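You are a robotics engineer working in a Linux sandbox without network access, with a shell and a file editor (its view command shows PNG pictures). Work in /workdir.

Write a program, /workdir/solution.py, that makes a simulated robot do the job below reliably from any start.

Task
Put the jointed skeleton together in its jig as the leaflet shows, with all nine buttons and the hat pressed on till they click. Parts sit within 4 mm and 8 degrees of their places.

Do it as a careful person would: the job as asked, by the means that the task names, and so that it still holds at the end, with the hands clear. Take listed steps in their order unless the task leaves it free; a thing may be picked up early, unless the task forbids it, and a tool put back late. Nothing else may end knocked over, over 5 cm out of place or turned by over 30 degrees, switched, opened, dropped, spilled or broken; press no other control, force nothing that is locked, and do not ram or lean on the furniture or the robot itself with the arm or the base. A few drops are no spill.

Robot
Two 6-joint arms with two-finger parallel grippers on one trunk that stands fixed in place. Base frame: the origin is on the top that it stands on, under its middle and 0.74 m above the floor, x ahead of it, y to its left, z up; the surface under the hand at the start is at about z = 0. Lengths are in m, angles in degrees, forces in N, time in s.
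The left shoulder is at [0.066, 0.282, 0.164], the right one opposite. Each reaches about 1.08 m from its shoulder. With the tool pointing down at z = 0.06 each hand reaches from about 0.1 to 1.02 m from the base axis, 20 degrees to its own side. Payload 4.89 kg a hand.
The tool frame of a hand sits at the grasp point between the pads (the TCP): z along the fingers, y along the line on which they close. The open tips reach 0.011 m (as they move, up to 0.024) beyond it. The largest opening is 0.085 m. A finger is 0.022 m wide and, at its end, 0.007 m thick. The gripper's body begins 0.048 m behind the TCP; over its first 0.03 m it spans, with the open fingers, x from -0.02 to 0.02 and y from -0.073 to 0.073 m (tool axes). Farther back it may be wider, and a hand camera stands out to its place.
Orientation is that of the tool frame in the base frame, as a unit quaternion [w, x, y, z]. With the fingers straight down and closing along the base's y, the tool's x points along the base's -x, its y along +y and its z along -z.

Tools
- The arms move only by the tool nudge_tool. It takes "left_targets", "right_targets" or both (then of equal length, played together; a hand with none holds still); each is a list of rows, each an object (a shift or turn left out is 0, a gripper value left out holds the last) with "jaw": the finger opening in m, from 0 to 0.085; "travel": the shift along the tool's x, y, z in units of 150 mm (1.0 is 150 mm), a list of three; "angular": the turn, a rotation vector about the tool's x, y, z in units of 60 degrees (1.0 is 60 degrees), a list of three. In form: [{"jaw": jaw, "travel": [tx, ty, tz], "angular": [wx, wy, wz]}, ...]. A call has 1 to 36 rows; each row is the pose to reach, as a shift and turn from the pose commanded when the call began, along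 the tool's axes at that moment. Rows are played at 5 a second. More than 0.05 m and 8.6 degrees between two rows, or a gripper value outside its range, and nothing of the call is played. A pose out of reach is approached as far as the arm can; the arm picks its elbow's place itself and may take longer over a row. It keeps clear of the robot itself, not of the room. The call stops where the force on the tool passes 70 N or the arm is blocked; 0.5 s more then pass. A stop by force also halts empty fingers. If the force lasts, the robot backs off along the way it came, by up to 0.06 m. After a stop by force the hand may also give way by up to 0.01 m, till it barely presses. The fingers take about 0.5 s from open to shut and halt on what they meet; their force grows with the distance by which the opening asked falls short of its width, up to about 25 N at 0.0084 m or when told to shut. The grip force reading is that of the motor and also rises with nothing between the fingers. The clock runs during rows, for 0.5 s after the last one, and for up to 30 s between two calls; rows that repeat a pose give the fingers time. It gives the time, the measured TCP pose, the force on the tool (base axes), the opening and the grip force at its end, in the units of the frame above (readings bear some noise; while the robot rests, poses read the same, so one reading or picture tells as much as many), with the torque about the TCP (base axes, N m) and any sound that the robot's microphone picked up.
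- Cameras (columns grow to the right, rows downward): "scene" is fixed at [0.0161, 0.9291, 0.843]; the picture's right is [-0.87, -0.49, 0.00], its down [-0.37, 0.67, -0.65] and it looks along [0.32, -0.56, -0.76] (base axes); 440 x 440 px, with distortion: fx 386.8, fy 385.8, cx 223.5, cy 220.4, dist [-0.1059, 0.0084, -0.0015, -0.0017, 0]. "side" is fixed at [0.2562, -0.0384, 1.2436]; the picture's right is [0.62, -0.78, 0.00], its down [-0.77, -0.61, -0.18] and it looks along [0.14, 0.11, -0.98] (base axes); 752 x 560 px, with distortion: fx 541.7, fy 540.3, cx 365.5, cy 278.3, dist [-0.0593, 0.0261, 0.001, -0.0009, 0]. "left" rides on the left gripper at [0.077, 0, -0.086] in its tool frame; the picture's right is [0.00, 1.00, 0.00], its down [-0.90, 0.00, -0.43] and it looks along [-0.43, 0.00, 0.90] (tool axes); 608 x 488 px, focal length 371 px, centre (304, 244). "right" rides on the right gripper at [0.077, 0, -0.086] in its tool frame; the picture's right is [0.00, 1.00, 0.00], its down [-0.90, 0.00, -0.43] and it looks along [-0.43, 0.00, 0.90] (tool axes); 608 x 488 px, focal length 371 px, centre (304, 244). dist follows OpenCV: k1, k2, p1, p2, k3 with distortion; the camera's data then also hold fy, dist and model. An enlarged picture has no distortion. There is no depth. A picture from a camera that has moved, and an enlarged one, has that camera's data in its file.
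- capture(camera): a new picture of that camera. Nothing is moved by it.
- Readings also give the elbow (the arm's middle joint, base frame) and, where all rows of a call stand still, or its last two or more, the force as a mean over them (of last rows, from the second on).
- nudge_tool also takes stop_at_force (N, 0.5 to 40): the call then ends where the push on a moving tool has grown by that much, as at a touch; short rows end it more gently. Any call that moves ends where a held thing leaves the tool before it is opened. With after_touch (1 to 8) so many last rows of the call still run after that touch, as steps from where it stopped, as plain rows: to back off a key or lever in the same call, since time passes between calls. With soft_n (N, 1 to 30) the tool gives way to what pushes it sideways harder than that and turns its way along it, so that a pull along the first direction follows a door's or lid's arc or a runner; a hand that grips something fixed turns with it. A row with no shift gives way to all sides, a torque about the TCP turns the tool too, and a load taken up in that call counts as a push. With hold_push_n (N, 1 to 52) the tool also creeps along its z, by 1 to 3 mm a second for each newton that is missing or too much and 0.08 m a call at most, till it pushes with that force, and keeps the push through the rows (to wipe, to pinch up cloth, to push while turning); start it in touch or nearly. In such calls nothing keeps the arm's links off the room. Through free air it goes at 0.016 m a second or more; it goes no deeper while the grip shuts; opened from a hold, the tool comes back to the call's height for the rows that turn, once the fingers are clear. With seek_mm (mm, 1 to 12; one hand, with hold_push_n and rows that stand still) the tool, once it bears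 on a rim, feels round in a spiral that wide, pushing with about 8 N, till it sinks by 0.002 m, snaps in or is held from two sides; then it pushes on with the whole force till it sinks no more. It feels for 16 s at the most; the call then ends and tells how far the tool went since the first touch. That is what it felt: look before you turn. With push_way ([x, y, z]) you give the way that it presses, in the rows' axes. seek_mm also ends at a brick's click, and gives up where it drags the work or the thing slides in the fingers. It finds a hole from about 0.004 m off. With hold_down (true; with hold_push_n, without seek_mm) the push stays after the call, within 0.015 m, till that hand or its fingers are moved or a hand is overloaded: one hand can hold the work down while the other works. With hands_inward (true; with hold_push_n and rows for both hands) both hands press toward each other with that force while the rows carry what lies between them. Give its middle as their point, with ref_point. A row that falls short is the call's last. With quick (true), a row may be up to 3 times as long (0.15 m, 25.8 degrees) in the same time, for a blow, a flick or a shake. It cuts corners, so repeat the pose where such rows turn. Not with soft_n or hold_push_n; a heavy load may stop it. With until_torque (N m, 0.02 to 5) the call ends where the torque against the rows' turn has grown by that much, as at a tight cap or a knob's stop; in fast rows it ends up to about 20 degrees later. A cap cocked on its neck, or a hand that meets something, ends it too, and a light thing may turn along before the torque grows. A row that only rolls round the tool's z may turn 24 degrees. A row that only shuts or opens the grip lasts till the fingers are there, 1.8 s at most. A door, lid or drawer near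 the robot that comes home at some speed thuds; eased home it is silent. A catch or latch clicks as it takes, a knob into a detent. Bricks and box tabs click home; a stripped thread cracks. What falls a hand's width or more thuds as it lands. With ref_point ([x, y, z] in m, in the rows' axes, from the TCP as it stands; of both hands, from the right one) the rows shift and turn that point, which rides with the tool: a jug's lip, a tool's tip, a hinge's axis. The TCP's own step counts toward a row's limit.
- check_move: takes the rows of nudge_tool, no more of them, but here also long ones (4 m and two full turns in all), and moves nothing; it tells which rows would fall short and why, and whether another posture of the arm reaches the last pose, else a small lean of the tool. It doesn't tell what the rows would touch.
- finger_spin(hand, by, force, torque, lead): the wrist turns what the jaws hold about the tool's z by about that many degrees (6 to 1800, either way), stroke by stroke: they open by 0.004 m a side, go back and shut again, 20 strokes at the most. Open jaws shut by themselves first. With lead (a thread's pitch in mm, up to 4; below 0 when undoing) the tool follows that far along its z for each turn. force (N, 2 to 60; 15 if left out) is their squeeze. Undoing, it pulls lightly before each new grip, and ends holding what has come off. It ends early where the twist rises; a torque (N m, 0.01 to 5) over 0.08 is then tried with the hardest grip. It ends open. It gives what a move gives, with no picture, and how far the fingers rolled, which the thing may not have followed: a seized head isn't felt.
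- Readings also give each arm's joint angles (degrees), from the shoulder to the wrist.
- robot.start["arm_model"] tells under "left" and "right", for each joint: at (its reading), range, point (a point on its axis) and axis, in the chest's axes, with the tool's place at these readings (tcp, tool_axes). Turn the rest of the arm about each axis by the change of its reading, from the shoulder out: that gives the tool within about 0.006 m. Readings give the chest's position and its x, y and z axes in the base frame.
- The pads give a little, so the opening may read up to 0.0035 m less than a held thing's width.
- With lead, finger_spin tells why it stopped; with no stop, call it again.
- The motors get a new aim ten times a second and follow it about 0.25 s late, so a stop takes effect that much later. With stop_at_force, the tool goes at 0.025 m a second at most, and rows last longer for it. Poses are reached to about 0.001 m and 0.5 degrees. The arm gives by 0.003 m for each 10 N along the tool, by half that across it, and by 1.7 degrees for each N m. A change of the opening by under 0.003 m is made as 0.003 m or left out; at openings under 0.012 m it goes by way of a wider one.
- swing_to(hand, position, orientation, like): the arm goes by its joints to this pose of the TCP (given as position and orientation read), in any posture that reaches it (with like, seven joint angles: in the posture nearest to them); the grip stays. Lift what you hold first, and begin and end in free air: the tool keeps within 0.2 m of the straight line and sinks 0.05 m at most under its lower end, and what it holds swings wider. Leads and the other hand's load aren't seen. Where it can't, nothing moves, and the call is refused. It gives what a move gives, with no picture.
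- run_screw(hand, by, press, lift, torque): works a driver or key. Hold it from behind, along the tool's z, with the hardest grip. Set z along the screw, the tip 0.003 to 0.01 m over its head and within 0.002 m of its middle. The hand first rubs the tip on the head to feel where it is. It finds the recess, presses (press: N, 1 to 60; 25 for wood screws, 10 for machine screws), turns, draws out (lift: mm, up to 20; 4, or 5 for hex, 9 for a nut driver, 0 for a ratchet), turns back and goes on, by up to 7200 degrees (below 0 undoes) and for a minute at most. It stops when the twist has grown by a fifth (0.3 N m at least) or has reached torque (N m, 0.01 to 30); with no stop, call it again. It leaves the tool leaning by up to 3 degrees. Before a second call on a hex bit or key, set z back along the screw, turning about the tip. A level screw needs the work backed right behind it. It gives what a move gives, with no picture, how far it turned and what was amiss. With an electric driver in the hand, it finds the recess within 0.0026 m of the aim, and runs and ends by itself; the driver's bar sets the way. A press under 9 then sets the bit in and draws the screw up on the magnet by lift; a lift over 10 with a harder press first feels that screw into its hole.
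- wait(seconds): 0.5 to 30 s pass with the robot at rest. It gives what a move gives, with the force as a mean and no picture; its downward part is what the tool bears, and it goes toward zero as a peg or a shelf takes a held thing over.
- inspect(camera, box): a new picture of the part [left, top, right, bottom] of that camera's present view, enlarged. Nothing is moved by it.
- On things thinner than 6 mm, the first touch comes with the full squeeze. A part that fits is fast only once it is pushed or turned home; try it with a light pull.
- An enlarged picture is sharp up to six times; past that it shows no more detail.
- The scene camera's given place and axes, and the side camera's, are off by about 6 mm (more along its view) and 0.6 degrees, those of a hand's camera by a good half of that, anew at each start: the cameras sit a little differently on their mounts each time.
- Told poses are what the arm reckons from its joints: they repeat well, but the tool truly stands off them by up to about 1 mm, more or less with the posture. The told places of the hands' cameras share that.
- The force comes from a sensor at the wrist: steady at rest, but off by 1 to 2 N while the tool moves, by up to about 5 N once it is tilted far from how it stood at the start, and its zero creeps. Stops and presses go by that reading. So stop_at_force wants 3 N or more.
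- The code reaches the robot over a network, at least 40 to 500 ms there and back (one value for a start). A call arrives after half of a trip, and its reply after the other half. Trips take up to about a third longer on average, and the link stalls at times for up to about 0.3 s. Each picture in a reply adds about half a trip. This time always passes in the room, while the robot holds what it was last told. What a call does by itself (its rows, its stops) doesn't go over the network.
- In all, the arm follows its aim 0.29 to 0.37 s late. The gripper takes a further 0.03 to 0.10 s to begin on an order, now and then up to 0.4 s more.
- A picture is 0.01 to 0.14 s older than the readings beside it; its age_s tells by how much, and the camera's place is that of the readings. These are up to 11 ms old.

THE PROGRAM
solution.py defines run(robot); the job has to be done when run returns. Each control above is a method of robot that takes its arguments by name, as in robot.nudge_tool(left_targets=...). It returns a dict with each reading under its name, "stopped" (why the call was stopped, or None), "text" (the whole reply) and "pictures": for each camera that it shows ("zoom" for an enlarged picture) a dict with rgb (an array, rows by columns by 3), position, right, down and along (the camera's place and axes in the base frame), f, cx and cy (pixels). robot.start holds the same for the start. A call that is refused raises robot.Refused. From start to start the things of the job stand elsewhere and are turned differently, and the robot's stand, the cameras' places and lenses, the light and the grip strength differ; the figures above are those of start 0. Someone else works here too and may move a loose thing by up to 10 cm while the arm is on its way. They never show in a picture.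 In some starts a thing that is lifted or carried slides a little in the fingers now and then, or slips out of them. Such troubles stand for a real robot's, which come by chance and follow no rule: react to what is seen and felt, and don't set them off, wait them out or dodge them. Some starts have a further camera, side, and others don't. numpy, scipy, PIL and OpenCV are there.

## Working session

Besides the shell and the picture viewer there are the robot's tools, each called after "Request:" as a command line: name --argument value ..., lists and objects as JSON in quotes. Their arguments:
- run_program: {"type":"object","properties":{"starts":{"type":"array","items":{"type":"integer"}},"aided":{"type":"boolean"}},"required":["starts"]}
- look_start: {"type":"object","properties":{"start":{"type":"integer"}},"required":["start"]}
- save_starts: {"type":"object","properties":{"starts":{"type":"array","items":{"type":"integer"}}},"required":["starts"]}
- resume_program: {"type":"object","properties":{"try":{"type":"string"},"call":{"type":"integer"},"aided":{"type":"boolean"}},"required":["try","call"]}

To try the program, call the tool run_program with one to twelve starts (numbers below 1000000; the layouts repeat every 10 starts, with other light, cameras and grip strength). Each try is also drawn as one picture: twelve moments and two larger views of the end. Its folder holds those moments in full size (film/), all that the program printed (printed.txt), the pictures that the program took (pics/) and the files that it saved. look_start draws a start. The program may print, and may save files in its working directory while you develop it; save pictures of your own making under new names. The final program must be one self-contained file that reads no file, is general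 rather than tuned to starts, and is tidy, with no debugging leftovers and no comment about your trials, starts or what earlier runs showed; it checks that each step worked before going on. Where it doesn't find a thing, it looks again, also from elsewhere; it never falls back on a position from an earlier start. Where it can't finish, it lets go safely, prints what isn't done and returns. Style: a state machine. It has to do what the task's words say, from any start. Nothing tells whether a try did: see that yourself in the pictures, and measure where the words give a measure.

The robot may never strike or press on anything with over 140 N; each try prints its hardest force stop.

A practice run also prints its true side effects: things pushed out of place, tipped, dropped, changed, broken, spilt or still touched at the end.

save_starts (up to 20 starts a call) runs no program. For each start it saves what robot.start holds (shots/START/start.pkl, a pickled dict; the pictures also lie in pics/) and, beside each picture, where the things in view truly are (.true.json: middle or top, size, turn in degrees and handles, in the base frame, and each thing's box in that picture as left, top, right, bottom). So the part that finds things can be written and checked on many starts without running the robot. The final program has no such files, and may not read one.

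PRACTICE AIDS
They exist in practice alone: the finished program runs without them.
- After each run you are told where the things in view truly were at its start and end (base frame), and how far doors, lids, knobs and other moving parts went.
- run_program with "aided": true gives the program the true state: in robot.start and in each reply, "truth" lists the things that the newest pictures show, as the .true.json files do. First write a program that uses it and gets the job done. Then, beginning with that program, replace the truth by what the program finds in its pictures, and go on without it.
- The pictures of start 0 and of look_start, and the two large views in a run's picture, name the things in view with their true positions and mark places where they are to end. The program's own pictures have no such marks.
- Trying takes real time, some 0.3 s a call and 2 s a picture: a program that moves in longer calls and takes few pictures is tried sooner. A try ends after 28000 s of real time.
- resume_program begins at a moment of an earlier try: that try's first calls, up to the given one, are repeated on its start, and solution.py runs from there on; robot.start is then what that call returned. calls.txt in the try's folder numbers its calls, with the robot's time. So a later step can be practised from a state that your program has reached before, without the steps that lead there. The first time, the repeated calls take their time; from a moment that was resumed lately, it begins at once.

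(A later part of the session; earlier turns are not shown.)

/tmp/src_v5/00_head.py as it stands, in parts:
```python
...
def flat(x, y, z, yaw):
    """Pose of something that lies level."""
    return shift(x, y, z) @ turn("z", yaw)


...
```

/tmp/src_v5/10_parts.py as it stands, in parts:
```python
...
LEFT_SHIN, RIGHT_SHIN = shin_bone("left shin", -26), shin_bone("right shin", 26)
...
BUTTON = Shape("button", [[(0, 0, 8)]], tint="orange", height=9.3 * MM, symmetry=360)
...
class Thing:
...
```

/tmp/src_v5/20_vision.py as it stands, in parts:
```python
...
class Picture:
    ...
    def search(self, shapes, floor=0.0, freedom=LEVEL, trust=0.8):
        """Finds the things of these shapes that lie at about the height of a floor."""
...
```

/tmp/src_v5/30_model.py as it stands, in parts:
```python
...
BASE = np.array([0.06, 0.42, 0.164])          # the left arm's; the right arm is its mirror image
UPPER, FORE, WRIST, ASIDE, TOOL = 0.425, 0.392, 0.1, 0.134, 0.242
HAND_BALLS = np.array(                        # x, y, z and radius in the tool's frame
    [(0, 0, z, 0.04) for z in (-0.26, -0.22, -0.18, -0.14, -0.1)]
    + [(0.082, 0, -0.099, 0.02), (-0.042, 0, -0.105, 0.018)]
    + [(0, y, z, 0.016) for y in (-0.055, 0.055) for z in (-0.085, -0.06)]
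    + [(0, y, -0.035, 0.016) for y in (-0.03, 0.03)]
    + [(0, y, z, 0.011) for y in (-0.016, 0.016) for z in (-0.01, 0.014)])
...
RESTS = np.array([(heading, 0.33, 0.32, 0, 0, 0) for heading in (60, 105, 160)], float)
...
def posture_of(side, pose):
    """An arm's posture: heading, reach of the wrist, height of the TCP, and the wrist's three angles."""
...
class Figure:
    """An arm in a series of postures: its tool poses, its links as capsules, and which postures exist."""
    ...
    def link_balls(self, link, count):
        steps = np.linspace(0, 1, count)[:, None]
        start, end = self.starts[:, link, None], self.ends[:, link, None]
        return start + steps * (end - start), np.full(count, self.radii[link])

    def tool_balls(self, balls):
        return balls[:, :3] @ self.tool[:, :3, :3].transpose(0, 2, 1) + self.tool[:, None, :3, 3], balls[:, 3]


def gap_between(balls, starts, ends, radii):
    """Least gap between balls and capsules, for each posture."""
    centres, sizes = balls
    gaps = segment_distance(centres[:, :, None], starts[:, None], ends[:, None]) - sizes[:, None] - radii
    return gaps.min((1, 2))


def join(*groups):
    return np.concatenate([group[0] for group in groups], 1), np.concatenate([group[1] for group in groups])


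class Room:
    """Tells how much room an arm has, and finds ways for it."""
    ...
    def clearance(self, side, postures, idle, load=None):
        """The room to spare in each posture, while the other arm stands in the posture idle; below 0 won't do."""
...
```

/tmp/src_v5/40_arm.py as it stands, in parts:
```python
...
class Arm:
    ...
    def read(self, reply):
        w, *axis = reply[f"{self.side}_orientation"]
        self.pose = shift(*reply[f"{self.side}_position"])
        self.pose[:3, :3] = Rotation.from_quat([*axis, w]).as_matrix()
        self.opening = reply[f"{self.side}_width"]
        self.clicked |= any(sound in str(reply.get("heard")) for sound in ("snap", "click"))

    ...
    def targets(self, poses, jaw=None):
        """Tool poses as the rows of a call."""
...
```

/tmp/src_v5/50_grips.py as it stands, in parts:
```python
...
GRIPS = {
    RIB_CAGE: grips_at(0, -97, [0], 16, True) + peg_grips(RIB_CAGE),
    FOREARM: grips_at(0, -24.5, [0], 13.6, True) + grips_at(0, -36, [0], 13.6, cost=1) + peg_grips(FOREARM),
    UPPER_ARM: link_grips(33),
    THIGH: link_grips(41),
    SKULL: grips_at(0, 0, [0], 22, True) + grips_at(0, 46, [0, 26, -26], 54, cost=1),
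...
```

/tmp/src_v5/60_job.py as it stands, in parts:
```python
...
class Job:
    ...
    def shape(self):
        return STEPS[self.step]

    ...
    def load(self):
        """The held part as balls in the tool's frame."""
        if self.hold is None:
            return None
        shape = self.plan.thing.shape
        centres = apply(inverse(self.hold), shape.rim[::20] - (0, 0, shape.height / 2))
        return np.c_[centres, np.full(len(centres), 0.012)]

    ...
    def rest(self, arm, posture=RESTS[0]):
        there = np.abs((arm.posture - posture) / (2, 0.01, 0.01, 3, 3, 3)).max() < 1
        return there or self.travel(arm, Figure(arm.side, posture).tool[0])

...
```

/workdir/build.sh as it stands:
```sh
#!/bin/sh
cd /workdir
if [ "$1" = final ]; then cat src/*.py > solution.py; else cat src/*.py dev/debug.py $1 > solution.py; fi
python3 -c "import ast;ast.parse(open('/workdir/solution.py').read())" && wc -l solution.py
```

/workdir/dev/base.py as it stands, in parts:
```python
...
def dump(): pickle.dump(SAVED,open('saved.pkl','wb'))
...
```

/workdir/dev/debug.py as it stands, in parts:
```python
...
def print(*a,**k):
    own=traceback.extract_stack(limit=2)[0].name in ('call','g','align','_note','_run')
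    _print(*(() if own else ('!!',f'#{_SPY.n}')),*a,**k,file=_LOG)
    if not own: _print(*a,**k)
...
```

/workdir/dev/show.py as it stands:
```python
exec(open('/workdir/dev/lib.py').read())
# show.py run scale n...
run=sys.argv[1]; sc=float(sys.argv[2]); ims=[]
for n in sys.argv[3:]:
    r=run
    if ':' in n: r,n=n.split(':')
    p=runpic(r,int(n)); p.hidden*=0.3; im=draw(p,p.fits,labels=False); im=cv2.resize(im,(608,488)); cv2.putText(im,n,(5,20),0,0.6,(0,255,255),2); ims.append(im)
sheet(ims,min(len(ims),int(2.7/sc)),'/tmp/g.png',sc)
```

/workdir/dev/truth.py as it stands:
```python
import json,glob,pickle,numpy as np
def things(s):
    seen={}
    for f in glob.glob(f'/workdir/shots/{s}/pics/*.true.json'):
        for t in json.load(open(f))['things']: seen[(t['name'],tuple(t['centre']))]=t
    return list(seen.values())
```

```bash
cd /workdir; python3 dev/show.py 032_start79 0.9 110 112 114 116 2>&1 | tail -3; python3 - <<'E'
import pickle
L=pickle.load(open('/workdir/runs/032_start79/log.pkl','rb'))
print([p['n'] for p in L['pics']])
E
grep -v "^    pic\|^    #[0-9]* [lr] n\|short" runs/032_start71/log.txt | cut -c1-200 | grep -v "check:" | head -80
```

```text
    p=runpic(r,int(n)); p.hidden*=0.3; im=draw(p,p.fits,labels=False); im=cv2.resize(im,(608,488)); cv2.putText(im,n,(5,20),0,0.6,(0,255,255),2); ims.append(im)
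  File "<string>", line 36, in runpic
ValueError: 110 is not in list
[7, 10, 13, 16, 20, 23, 26, 29, 32, 36, 37, 38, 44, 47, 50, 54, 58, 61, 64, 67, 71, 77, 86, 94, 99, 112, 116, 119, 127, 136, 139, 143, 146, 149, 153, 156, 159, 162, 167, 171, 174, 180, 184, 187, 190, 191, 195, 198, 199, 202, 203, 204, 207, 208, 213, 217, 220]
survey 166.4 371s jig (295.0,-55.9,0.0 y0.1 t0.0) leaflet (509.6,-177.4,0.0 y-6.0 t0.0) wall 0.7380000000000001 [('left', array([ 4.28,  2.01, -0.09,  3.1 , -3.53,  5.95])), ('right', array([ 0.56, -2
  counts complete
[181.9s @68 378s] rib cage: left at (141.0,243.2,0.0 y54.3 t0.0) offers=3 lean=0 w=16 idle=60.0 cost=1.3
[222.0s @93 406s] left forearm: right at (284.7,-463.5,0.1 y141.7 t0.0) offers=0 lean=15 w=14 idle=60.0 cost=11.1
  #113 set_aside -> choose
[249.7s @113 422s] left forearm: right at (297.9,-478.1,0.0 y141.8 t0.0) offers=3 lean=0 w=14 idle=60.0 cost=1.2
[288.9s @137 451s] right forearm: right at (175.0,457.0,0.2 y46.2 t0.0) offers=0 lean=30 w=14 idle=160.0 cost=14.1
  #154 set_aside -> choose
[315.5s @154 470s] right forearm: right at (224.3,269.0,0.0 y91.7 t0.0) offers=3 lean=0 w=14 idle=160.0 cost=2.0
[339.1s @171 488s] left shin: right at (312.8,338.1,0.1 y-81.7 t0.0) offers=3 lean=0 w=14 idle=160.0 cost=9.3
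!! #181 left shin: there is no clear way to the jig
  #183 recover -> set_aside
  #189 set_aside -> choose
[379.6s @189 512s] left shin: left at (341.0,301.6,0.0 y-126.6 t0.0) offers=3 lean=0 w=14 idle=160.0 cost=2.5
[430.1s @219 544s] right shin: right at (647.7,-573.3,-0.0 y-65.8 t0.0) offers=3 lean=0 w=14 idle=60.0 cost=1.8
  #248 measure -> choose
[468.8s @248 569s] left upper arm: right at (298.5,-715.9,0.1 y115.5 t0.0) offers=3 lean=0 w=14 idle=60.0 cost=0.8
[499.8s @269 590s] right upper arm: right at (403.5,339.6,0.1 y65.1 t0.0) offers=3 lean=0 w=14 idle=60.0 cost=1.2
  #293 measure -> choose
[532.9s @293 615s] left thigh: right at (570.6,-491.0,0.0 y142.7 t0.0) offers=3 lean=0 w=14 idle=60.0 cost=0.9
[562.6s @314 640s] right thigh: right at (378.4,214.0,0.1 y42.3 t0.0) offers=3 lean=0 w=14 idle=60.0 cost=1.1
  #339 measure -> choose
[599.5s @339 669s] skull: right at (473.0,-689.3,-0.0 y-129.6 t0.0) offers=3 lean=0 w=22 idle=60.0 cost=0.5
!! #352 skull: stopped in row 6 (right hand): the held thing left the tool; the commanded pose is now the measured one
  #355 recover -> look_nearby
  #358 look_nearby -> choose
  #361 measure -> choose
[628.2s @361 690s] skull: right at (363.0,-574.4,0.0 y-132.2 t0.0) offers=3 lean=0 w=22 idle=60.0 cost=3.4
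!! #364 skull: the part is no longer where it was
  #364 recover -> look_nearby
  #367 look_nearby -> choose
[633.5s @367 695s] skull: right at (426.9,-582.6,0.1 y-132.6 t0.0) offers=3 lean=0 w=22 idle=60.0 cost=6.4
!! #384 skull: the part doesn't go down on its seat
  #386 recover -> carry
!! #394 skull: the part doesn't go down on its seat
  #396 recover -> carry
!! #401 skull: the part doesn't go down on its seat
  #403 recover -> set_aside
  #409 set_aside -> choose
  #412 measure -> choose
[694.8s @412 759s] skull: right at (290.2,117.0,0.0 y0.3 t0.0) offers=3 lean=0 w=22 idle=60.0 cost=1.3
  #434 measure -> choose
[727.4s @434 786s] neck button: right at (427.4,-464.8,0.0 y0.0 t0.0) offers=3 lean=0 w=16 idle=60.0 cost=0.4
[762.5s @458 823s] left shoulder button: right at (404.4,-522.3,-0.0 y-0.0 t0.0) offers=3 lean=0 w=16 idle=60.0 cost=0.4
[789.3s @476 856s] right shoulder button: right at (449.6,-296.2,-0.0 y-0.0 t0.0) offers=3 lean=0 w=16 idle=60.0 cost=0.4
[813.4s @494 885s] left elbow button: right at (458.9,154.6,-0.0 y0.0 t0.0) offers=3 lean=0 w=16 idle=60.0 cost=0.7
[842.0s @514 912s] right elbow button: right at (450.8,194.3,-0.0 y-0.0 t0.0) offers=3 lean=0 w=16 idle=60.0 cost=0.7
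[882.2s @539 958s] left hip button: right at (298.0,422.6,-0.0 y-0.0 t0.0) offers=3 lean=0 w=16 idle=160.0 cost=1.9
[921.0s @560 999s] right hip button: left at (664.1,191.7,-0.0 y-0.0 t0.0) offers=3 lean=0 w=16 idle=60.0 cost=3.4
[974.5s @587 1042s] left knee button: right at (275.4,-533.4,-0.0 y0.0 t0.0) offers=0 lean=15 w=16 idle=60.0 cost=10.8
  #652 set_aside -> choose
[996.3s @652 1056s] left knee button: right at (290.0,-540.0,0.0 y0.1 t0.0) offers=3 lean=0 w=16 idle=60.0 cost=0.2
[1027.4s @676 1090s] right knee button: right at (146.1,-485.0,-0.0 y-0.0 t0.0) offers=0 lean=45 w=16 idle=60.0 cost=22.9
  #690 set_aside -> choose
[1060.8s @690 1115s] right knee button: right at (290.0,-510.0,0.0 y-0.1 t0.0) offers=0 lean=15 w=16 idle=60.0 cost=9.8
  #750 set_aside -> choose
[1090.2s @750 1141s] right knee button: right at (290.0,-510.0,0.0 y-0.0 t0.0) offers=0 lean=15 w=16 idle=60.0 cost=9.8
  #813 set_aside -> choose
[1124.5s @813 1171s] right knee button: right at (290.0,-510.0,0.0 y0.0 t0.0) offers=0 lean=15 w=16 idle=60.0 cost=9.8
  #877 set_aside -> choose
[1158.7s @877 1200s] right knee button: right at (290.0,-510.0,0.0 y-0.0 t0.0) offers=0 lean=15 w=16 idle=60.0 cost=9.8
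  #940 set_aside -> choose
[1192.2s @940 1226s] right knee button: right at (290.0,-510.0,0.0 y0.1 t0.0) offers=0 lean=15 w=16 idle=60.0 cost=9.8
  #1001 set_aside -> choose
[1223.3s @1001 1248s] right knee button: right at (290.0,-510.0,0.0 y-0.0 t0.0) offers=0 lean=15 w=16 idle=60.0 cost=9.8
!! #1058 right knee button: stopped in row 5 (right hand): the held thing left the tool; the commanded pose is now the measured one
  #1059 recover -> look_nearby
  #1062 look_nearby -> choose
  #1065 measure -> choose
[1246.3s @1065 1264s] right knee button: right at (297.4,-541.9,-0.0 y0.0 t0.0) offers=3 lean=0 w=16 idle=60.0 cost=0.2
  #1089 measure -> choose
[1278.4s @1089 1302s] hat: right at (223.7,-621.2,-0.1 y-58.0 t0.0) offers=3 lean=0 w=36 idle=60.0 cost=0.3
!! #1116 The skeleton is put together.
END clock 1316.4 calls 1116 pics 107 1337s
```

```bash
cd /workdir; grep -h "check:" runs/03[0-2]_*/log.txt | sed -E 's/.*check: [0-9]+ rows: //; s/[0-9]+/N/g' | cut -c1-140 | sort | uniq -c | sort -rn | head -20; python3 - <<'E'
exec(open('/workdir/dev/lib.py').read())
room=Room(); room.wall=0.74; room.leaflet=flat(0.5096,-0.1774,0,-6)
for side,th in (('right',Thing(BUTTON,flat(0.29,-0.51,0,0))),('right',Thing(BUTTON,flat(0.2754,-0.5334,0,0))),('right',Thing(BUTTON,flat(0.29,-0.54,0,0))),('left',Thing(LEFT_SHIN,flat(0.2864,0.5049,0,-169)))):
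    for g in [g for g in GRIPS[th.shape] if g.direct][::5]:
        tool=th.pose@g.hold
        P=posture_of(side,tool[None]); F=Figure(side,P)
        hand=F.tool_balls(HAND_BALLS); wr=join(hand,F.link_balls(6,3),F.link_balls(7,2))
        gaps=[gap_between(wr,F.starts[:,i:i+1],F.ends[:,i:i+1],F.radii[i:i+1])[0] for i in range(4)]
        heading,reach,height,pitch,roll,spin=P[0]
        rise=height+TOOL-BASE[2]; out=reach-WRIST; 
        bend=np.degrees(np.arccos((out**2+rise**2-UPPER**2-FORE**2)/(2*UPPER*FORE)))
        print(side,th.shape.name,P[0].round(3),'bend',round(bend,1),'clear',room.clearance(side,P,RESTS[0]).round(4),np.round(gaps,3))
E
```

```text
    162 right hand would fall short: row N (row N: the arm would meet the robot's body; short by N.N m and N.N degrees; no clear posture reaches the
     50 left hand would fall short: row N (row N: the arm would meet the robot's body; short by N.N m and N.N degrees; no clear posture reaches the 
      2 right hand would fall short: row N, N (row N: the arm would meet the robot's body; short by N.N m and N.N degrees; no clear posture reaches 
      2 left hand would fall short: row N, N (row N: the arm would meet the robot's body; short by N.N m and N.N degrees; no clear posture reaches t
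      1 left hand would fall short: row N, N, N, N, N (row N: the arm would meet the robot's body; short by N.N m and N.N degrees; no clear posture 
      1 left hand would fall short: row N, N, N, N (row N: the arm would meet the robot's body; short by N.N m and N.N degrees; no clear posture rea
      1 left hand would fall short: row N, N, N (row N: the arm would meet the robot's body; short by N.N m and N.N degrees; no clear posture reache
right button [ 5.4228e+01  2.0700e-01  2.7000e-02 -0.0000e+00  0.0000e+00  3.5772e+01] bend 159.3 clear [0.0095] [0.107 0.028 0.037 0.03 ]
right button [ 5.42280e+01  2.07000e-01  2.70000e-02  0.00000e+00  0.00000e+00
 -1.74228e+02] bend 159.3 clear [-1.] [0.107 0.028 0.037 0.03 ]
right button [ 5.4228e+01  2.0700e-01  2.7000e-02 -0.0000e+00  0.0000e+00 -3.9228e+01] bend 159.3 clear [0.0095] [0.082 0.028 0.037 0.03 ]
right button [5.42280e+01 2.07000e-01 2.70000e-02 0.00000e+00 0.00000e+00 1.10772e+02] bend 159.3 clear [0.0095] [0.107 0.028 0.037 0.03 ]
right button [ 5.42280e+01  2.07000e-01  2.70000e-02  0.00000e+00 -0.00000e+00
 -1.14228e+02] bend 159.3 clear [0.0095] [0.103 0.028 0.037 0.03 ]
right button [ 6.1165e+01  2.0300e-01  2.7000e-02 -0.0000e+00  0.0000e+00  2.8835e+01] bend 159.8 clear [0.0062] [0.105 0.024 0.034 0.027]
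right button [6.11650e+01 2.03000e-01 2.70000e-02 0.00000e+00 0.00000e+00 1.78835e+02] bend 159.8 clear [-1.] [0.105 0.024 0.034 0.027]
right button [ 6.1165e+01  2.0300e-01  2.7000e-02 -0.0000e+00  0.0000e+00 -4.6165e+01] bend 159.8 clear [0.0062] [0.081 0.024 0.034 0.027]
right button [6.11650e+01 2.03000e-01 2.70000e-02 0.00000e+00 0.00000e+00 1.03835e+02] bend 159.8 clear [0.0062] [0.105 0.024 0.034 0.027]
right button [ 6.11650e+01  2.03000e-01  2.70000e-02  0.00000e+00 -0.00000e+00
 -1.21165e+02] bend 159.8 clear [0.0062] [0.099 0.024 0.034 0.027]
right button [ 5.8653e+01  2.2200e-01  2.7000e-02 -0.0000e+00  0.0000e+00  3.1347e+01] bend 157.7 clear [0.0213] [0.114 0.039 0.046 0.039]
right button [ 5.86530e+01  2.22000e-01  2.70000e-02  0.00000e+00  0.00000e+00
 -1.78653e+02] bend 157.7 clear [-1.] [0.114 0.039 0.046 0.039]
right button [ 5.8653e+01  2.2200e-01  2.7000e-02 -0.0000e+00  0.0000e+00 -4.3653e+01] bend 157.7 clear [0.0213] [0.096 0.039 0.046 0.039]
right button [5.86530e+01 2.22000e-01 2.70000e-02 0.00000e+00 0.00000e+00 1.06347e+02] bend 157.7 clear [0.0213] [0.114 0.039 0.046 0.039]
right button [ 5.86530e+01  2.22000e-01  2.70000e-02  0.00000e+00 -0.00000e+00
 -1.18653e+02] bend 157.7 clear [0.0213] [0.114 0.039 0.046 0.039]
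left left shin [ 5.9657e+01  2.0900e-01  2.5000e-02 -0.0000e+00  0.0000e+00  4.1343e+01] bend 159.4 clear [0.0095] [0.106 0.028 0.036 0.03 ]
```

```bash
cd /workdir; python3 dev/mkresume.py 032_start74 153 && cat >> /tmp/resume.py <<'E'
def _EXTRA(job):
    import re
    arm=job.arms['left']; job.rest(arm); job.rest(job.arms['right'])
    rng=np.random.default_rng(1); out=[]
    for k in range(420):
        lean=rng.choice([0,0,15,30,45]); way=rng.uniform(0,360)
        pitch,roll=lean*np.cos(np.radians(way)),lean*np.sin(np.radians(way))
        P0=np.array([rng.uniform(40,120),0.34,rng.choice([0.02,0.025,0.05,0.085,0.15]),pitch,roll,rng.uniform(-165,165)])
        P1=P0.copy(); P1[1]=0.10
        Ps=np.r_[np.linspace(arm.posture,P0,6)[1:],np.linspace(P0,P1,32)[1:]]
        F=Figure('left',Ps)
        txt=job.robot._r.check_move(**arm.targets(list(F.tool)))['text']
        out.append((Ps,txt))
    pickle.dump(out,open('probe.pkl','wb'))
    raise SystemExit
E
./build.sh /tmp/resume.py
```

```text
1589 solution.py
```

Request:
resume_program --try "032_start74" --call 153

```text
start 74: the program ran to its end; ended at 326 s after 424 calls; force stops 0; side effects: none; picture: runs/033_start74/film.png
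truly, at the start (base frame, m): rib cage middle [0.27, 0.407, 0.011], turned -108.0 degrees; forearm bone middle [0.389, 0.622, 0.011], turned 117.0 degrees; shin bone middle [0.242, 0.562, 0.011], turned -169.0 degrees; forearm bone middle [0.584, -0.156, 0.011], turned -64.0 degrees; shin bone middle [0.459, -0.314, 0.011], turned 162.0 degrees; skull middle [0.223, -0.248, 0.007], turned -120.0 degrees; upper arm bone middle [0.583, 0.437, 0.004], turned 152.0 degrees; thigh bone middle [0.453, 0.407, 0.004], turned -31.0 degrees; upper arm bone middle [0.158, -0.069, 0.004], turned -98.0 degrees; thigh bone middle [0.359, -0.181, 0.004], turned -66.0 degrees; orange button middle [0.514, 0.508, 0.006], turned -107.0 degrees; orange button middle [0.498, 0.171, 0.006], turned -143.0 degrees; orange button middle [0.421, 0.558, 0.006], turned 73.0 degrees; orange button middle [0.523, 0.351, 0.006], turned -175.0 degrees; orange button middle [0.519, -0.024, 0.006], turned 49.0 degrees; orange button middle [0.446, -0.163, 0.006], turned 49.0 degrees
truly, at the end (base frame, m): rib cage middle [0.345, 0.128, 0.02], turned 0.0 degrees; forearm bone middle [0.245, 0.092, 0.02], turned -8.0 degrees; shin bone middle [0.289, 0.541, 0.011], turned -169.0 degrees; forearm bone middle [0.448, 0.094, 0.02], turned 14.0 degrees; shin bone middle [0.459, -0.314, 0.011], turned 162.0 degrees; skull middle [0.223, -0.248, 0.007], turned -120.0 degrees; upper arm bone middle [0.583, 0.437, 0.004], turned 152.0 degrees; thigh bone middle [0.453, 0.407, 0.004], turned -31.0 degrees; upper arm bone middle [0.158, -0.069, 0.004], turned -98.0 degrees; thigh bone middle [0.359, -0.181, 0.004], turned -66.0 degrees; orange button middle [0.514, 0.508, 0.006], turned -107.0 degrees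; orange button middle [0.498, 0.171, 0.006], turned -143.0 degrees; orange button middle [0.421, 0.558, 0.006], turned 73.0 degrees; orange button middle [0.523, 0.351, 0.006], turned -175.0 degrees; orange button middle [0.519, -0.024, 0.006], turned 49.0 degrees; orange button middle [0.446, -0.163, 0.006], turned 49.0 degrees
```

```bash
cd /workdir; ./build.sh; ls runs/033_start74; cat > dev/t_probe.py <<'E'
exec(open('/workdir/dev/lib.py').read())
D=pickle.load(open('/workdir/runs/033_start74/probe.pkl','rb'))
from collections import Counter
why=Counter(); rows=[]
for Ps,txt in D:
    m=re.search(r'fall short: row ([\d, ]+)\(row (\d+): ([^;]+); short by ([\d.]+) m and ([\d.]+)',txt)
    if not m: why['ok' if 'fall short' not in txt else txt[:80]]+=1; continue
    why[m.group(3)]+=1
    i=int(m.group(2))-1
    if i<6: why['early']+=1; continue
    P=Ps[i].copy(); P[1]+=min(float(m.group(4)),0.008)
    rows.append((P,m.group(3),float(m.group(4))))
print(why); print(D[0][1][:600])
def gaps(P):
    F=Figure('left',P); hand=F.tool_balls(HAND_BALLS)
    groups={'hand':hand,'cap':F.link_balls(6,7),'w2':F.link_balls(7,4),'fore':F.link_balls(5,12)}
    r={}
    for k,b in groups.items():
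        for i in range(4):
            if k=='fore' and i>=2: continue
            r[k,i]=gap_between(b,F.starts[:,i:i+1],F.ends[:,i:i+1],F.radii[i:i+1])
    return r,F
Ps=np.array([r[0] for r in rows]); G,F=gaps(Ps)
keys=list(G); A=np.array([G[k] for k in keys]).T
for k,c in zip(keys,A.T): print(k,np.round(np.percentile(c,[0,2,10,30,50])*1e3,1))
if __name__=='__main__':
    own=A[:,:12].min(1); 
    for j in np.argsort(-own)[:25]: print(np.round(Ps[j],3),rows[j][1][:40],keys[A[j,:12].argmin()],round(own[j]*1e3,1),F.possible[j])
E
python3 dev/t_probe.py
```

```text
1561 solution.py
calls.txt
film
film.png
log.pkl
log.txt
pics
printed.txt
probe.pkl
solution.py
Counter({"the arm would meet the robot's body": 418, 'ok': 2})
left hand would fall short: row 27, 28, 29, 30, 31, 32, 33, 34, 35, 36 (row 27: the arm would meet the robot's body; short by 0.01 m and 0.0 degrees; no clear posture reaches the last pose from here; it does with the tool turned by [28.0, 10.0, -5.0] degrees about the base axes)
('hand', 0) [ 11.6  24.2  53.3  89.3 107.7]
('hand', 1) [ 17.9  27.9  48.5  78.  101. ]
('hand', 2) [ 4.  10.1 19.3 25.7 53.1]
('hand', 3) [23.4 29.8 33.7 40.2 65.8]
('cap', 0) [ 35.8  42.6  79.  105.  118.7]
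('cap', 1) [26.4 27.1 28.2 30.6 35.3]
('cap', 2) [33.1 35.4 39.4 42.3 43.9]
('cap', 3) [31.9 34.  37.8 40.4 41.9]
('w2', 0) [ 79.4  84.6 116.2 142.8 157.4]
('w2', 1) [77.5 78.7 82.4 83.8 86.6]
('w2', 2) [25.6 27.6 31.6 39.  43.7]
('w2', 3) [23.7 25.5 30.3 32.5 35.4]
('fore', 0) [ 47.5  54.3  90.7 116.8 130.6]
('fore', 1) [38.1 38.8 39.9 42.3 47. ]
[ 71.554   0.139   0.15  -14.81   -2.382  61.217] the arm would meet the robot's body ('hand', 2) 66.4 True
[ 7.6271e+01  1.2900e-01  1.5000e-01 -1.5000e+01 -3.0000e-02 -8.2994e+01] the arm would meet the robot's body ('hand', 2) 51.1 True
[  67.223    0.136    0.15   -14.904   26.036 -128.511] the arm would meet the robot's body ('cap', 1) 45.9 True
[ 6.57000e+01  2.24000e-01  2.50000e-02 -4.49780e+01  1.42000e+00
 -1.08218e+02] the arm would meet the robot's body ('cap', 0) 40.6 True
[ 7.58630e+01  2.28000e-01  2.00000e-02 -3.83600e+01  2.35260e+01
  1.08558e+02] the arm would meet the robot's body ('cap', 0) 39.6 True
[ 8.4593e+01  2.2300e-01  2.5000e-02 -4.2770e+01 -1.3991e+01 -3.3400e-01] the arm would meet the robot's body ('cap', 0) 38.8 True
[ 8.4425e+01  2.2400e-01  2.0000e-02 -4.3572e+01  1.1247e+01  2.1298e+01] the arm would meet the robot's body ('cap', 0) 38.2 True
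[ 7.6035e+01  2.2800e-01  2.0000e-02 -3.6519e+01 -2.6293e+01 -5.2992e+01] the arm would meet the robot's body ('w2', 2) 37.7 True
[ 9.0196e+01  2.2100e-01  2.5000e-02 -4.4123e+01  8.8420e+00  6.0513e+01] the arm would meet the robot's body ('cap', 0) 37.5 True
[ 6.11930e+01  1.23000e-01  1.50000e-01  0.00000e+00  0.00000e+00
 -1.58447e+02] the arm would meet the robot's body ('hand', 2) 37.1 True
[ 1.00497e+02  1.70000e-01  8.50000e-02  1.12550e+01 -9.91600e+00
  1.39257e+02] the arm would meet the robot's body ('hand', 2) 36.0 True
[7.60170e+01 1.35000e-01 1.50000e-01 0.00000e+00 0.00000e+00 1.40018e+02] the arm would meet the robot's body ('hand', 2) 35.2 True
[ 5.6276e+01  2.2400e-01  2.0000e-02 -3.6916e+01  2.5733e+01 -7.8437e+01] the arm would meet the robot's body ('cap', 1) 34.6 True
[ 4.7834e+01  2.3800e-01  2.5000e-02 -2.9995e+01  5.2100e-01  4.3680e+00] the arm would meet the robot's body ('w2', 2) 34.1 True
[ 1.01989e+02  2.38000e-01  2.50000e-02 -2.98310e+01 -3.17600e+00
  9.48650e+01] the arm would meet the robot's body ('w2', 2) 34.0 True
[ 1.03468e+02  2.47000e-01  2.50000e-02 -1.88370e+01  4.08680e+01
 -5.98730e+01] the arm would meet the robot's body ('w2', 2) 33.9 True
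[ 1.11058e+02  1.51000e-01  8.50000e-02  4.89300e+00 -1.41790e+01
  1.33925e+02] the arm would meet the robot's body ('hand', 2) 33.8 True
[ 70.519   0.231   0.085 -32.993  30.602   1.255] the arm would meet the robot's body ('w2', 2) 33.7 True
[ 8.52710e+01  2.13000e-01  2.50000e-02  4.18630e+01 -1.65080e+01
  1.32042e+02] the arm would meet the robot's body ('hand', 2) 33.6 True
[114.805   0.17    0.15   13.22   -7.087  29.64 ] the arm would meet the robot's body ('hand', 2) 33.6 True
[ 6.90430e+01  2.38000e-01  2.50000e-02 -2.93950e+01 -5.99300e+00
  1.26271e+02] the arm would meet the robot's body ('w2', 2) 33.6 True
[ 9.1817e+01  2.3900e-01  2.0000e-02 -2.8595e+01 -9.0730e+00  7.2618e+01] the arm would meet the robot's body ('w2', 2) 33.5 True
[ 1.03074e+02  2.24000e-01  8.50000e-02 -4.01100e+01 -2.04010e+01
  6.37000e-01] the arm would meet the robot's body ('w2', 2) 33.5 True
[ 70.948   0.139   0.15   11.559 -43.49  118.144] the arm would meet the robot's body ('hand', 2) 33.3 True
[ 8.3465e+01  2.3900e-01  2.5000e-02 -2.7211e+01  3.5841e+01 -2.3875e+01] the arm would meet the robot's body ('w2', 2) 33.3 True
```

```bash
cd /workdir; cat > /tmp/t.py <<'E'
__name__='x'
exec(open('/workdir/dev/t_probe.py').read())
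lean=np.hypot(Ps[:,3],Ps[:,4]); hand=A[:,:4].min(1); wr=A[:,4:12].min(1)
for l in (0,15,30,45):
  for lo,hi in ((0,0.03),(0.04,0.1),(0.1,1)):
    m=(abs(lean-l)<1)&(Ps[:,2]>lo)&(Ps[:,2]<hi)&(hand>0.026)
    if m.any(): print(l,lo,m.sum(),'wrist gap',np.round(np.percentile(wr[m],[0,10,50,90,100])*1e3,1),'reach',np.round(np.percentile(Ps[m,1],[0,50,100]),3))
m=wr>0.04
print('hand-limited',m.sum(),np.round(np.percentile(hand[m],[0,5,10,25,50,75,90,100])*1e3,1))
E
python3 /tmp/t.py | tail -14; cat dev/t_plan.py | head -70
```

```text
('fore', 1) [38.1 38.8 39.9 42.3 47. ]
0 0 62 wrist gap [30.6 30.6 30.6 31.  31. ] reach [0.213 0.216 0.216]
0 0.04 48 wrist gap [28.2 28.2 28.2 42.4 43.4] reach [0.139 0.185 0.185]
0 0.1 3 wrist gap [ 98.9  99.1  99.6 100.9 101.2] reach [0.116 0.123 0.135]
15 0 40 wrist gap [23.9 24.8 28.6 31.3 31.7] reach [0.191 0.216 0.231]
15 0.04 23 wrist gap [26.6 27.3 28.6 51.1 60.6] reach [0.147 0.178 0.209]
15 0.1 8 wrist gap [ 67.3  68.9 122.  130.5 132.4] reach [0.129 0.164 0.184]
30 0 17 wrist gap [25.6 28.2 30.8 34.  42.3] reach [0.193 0.238 0.243]
30 0.04 13 wrist gap [25.4 26.1 28.2 52.  88.4] reach [0.178 0.209 0.23 ]
30 0.1 3 wrist gap [ 27.6  31.2  45.9 102.3 116.4] reach [0.136 0.139 0.174]
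45 0 28 wrist gap [23.7 27.2 33.  39.9 72.6] reach [0.209 0.234 0.247]
45 0.04 30 wrist gap [23.8 27.8 31.3 33.5 96.6] reach [0.181 0.226 0.261]
45 0.1 6 wrist gap [ 27.9  28.4  41.4 114.3 167.8] reach [0.131 0.169 0.271]
hand-limited 159 [ 4.   9.9 15.5 19.1 22.  26.1 31.2 66.4]
exec(open('/workdir/dev/lib.py').read())
# dry run of the planner on known and random layouts
class Fake:
    Refused=KeyError
class FArm(Arm):
    def __init__(s,robot,side):
        s.side=side; s.aim=s.pose=Figure(side,RESTS[0]).tool[0]; s.opening=0.085; s.clicked=False; s.rows=0; s.high=0
    def allows(s,p): return True
    def play(s,poses,jaw=None,**o):
        s.aim=s.pose=poses[-1]; s.rows+=len(poses)
        if JOB.hold is not None: s.high=max(s.high,max(p[2,3] for p in poses))
    def grip(s,o): s.opening=JOB.plan.grip.width if o==0 else o
    def feel(s,goal,force,stride=0): s.aim=s.pose=goal if JOB.hold is None else deeper(goal,-8*MM)
Arm=FArm
class Dry(Job):
    def begin(s): return s.choose
    def measure(s): s.measured_for=s.shape; return s.choose
    def search(s):
        for t in s.table.lying(s.shape): s.notes.append(f'NOPLAN {s.step} {t.middle[:2].round(3)} y{yaw_of(t.pose):.0f}')
        s.table.fitted[s.step]=Thing(s.shape,s.table.seats(s.step)[0]); return s.choose
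    def approach(s):
        p=s.plan
        if p.cost>9 or not p.offers: s.notes.append(f'{s.step}@{p.thing.middle[:2].round(2)}{p.arm.side[0]} l{180-tilt_of(p.grip.hold):.0f} c{p.cost:.0f}{"" if p.offers else "*"}')
        return s.grasp
    def sight(s):
        s.arm.aim=s.arm.pose=raised(s.seat@s.hold,LOOK); s.hold=None; s.table.fitted[s.step]=Thing(s.shape,s.seat); return s.choose
def dry(S,loose):
    global JOB
    JOB=j=Dry(Fake()); j.notes=[]; j.table.jig=S['jig']; j.room.leaflet=S['leaflet']; j.room.wall=S['wall']; j.table.loose=loose; j.table.extent=np.max([np.zeros(180)]+[t.extent for t in (j.table.plate,*loose)],0)
    t0=time.time(); j.run(); print('   ',f'{time.time()-t0:.0f}s rows',sum(a.rows for a in j.arms.values()),'high',round(max(a.high for a in j.arms.values()),2),'; '.join(j.notes),flush=True)
LY=pickle.load(open('/tmp/layouts19.pkl','rb'))|pickle.load(open('/tmp/layouts.pkl','rb'))
def scatter(S,rng):
    loose=[]; plate=Thing(JIG_PLATE,S['jig'])
    for shape,count in KIT.items():
        for _ in range(count):
            while True:
                t=Thing(shape,flat(rng.uniform(0.08,S['wall']-0.07),rng.uniform(-0.7,0.7),0,rng.uniform(0,360))@shift(*-shape.middle[:2],0)); o=t.outline
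                l=apply(inverse(S['leaflet']),o)
                if plate.gap(o).min()>0.012 and all(u.gap(o).min()>0.02 for u in loose) and np.hypot(o[:,0]-0.06,abs(o[:,1])-0.42).min()>0.093 and np.hypot(o[:,0],o[:,1]).min()>0.1 \
                   and (np.maximum(-l[:,0],abs(l[:,1])-0.213).min()>0.02) and o[:,0].max()<S['wall']-0.05 and o[:,0].min()>0.04: break
            loose.append(t)
    return loose
if sys.argv[1]=='known':
    for run,S in LY.items():
        print(run,end=' '); loose=[Thing(SHAPES[a],b,*c) for a,b,*c in S['loose']]
        loose=[t for t in loose if not(t.shape is BUTTON and any(u.shape is SKULL and u.gap(t.middle)<0 for u in loose))]
        dry(S,loose)
else:
    for seed in range(int(sys.argv[1]),int(sys.argv[2])):
        rng=np.random.default_rng(seed); S=dict(list(LY.values())[seed%len(LY)])
        if seed%3==0: S['jig']=flat(0.295,rng.choice([-0.056,0.044,0.144]),0,0); S['leaflet']=flat(0.52,S['jig'][1,3]-0.09,0,0)
        print(seed,S['jig'][:2,3].round(3),end=' '); dry(S,scatter(S,rng))
```

```bash
cd /workdir; python3 dev/show.py 032_start79 0.85 112 116 136 139 143 180
```

```text
(no output)
```

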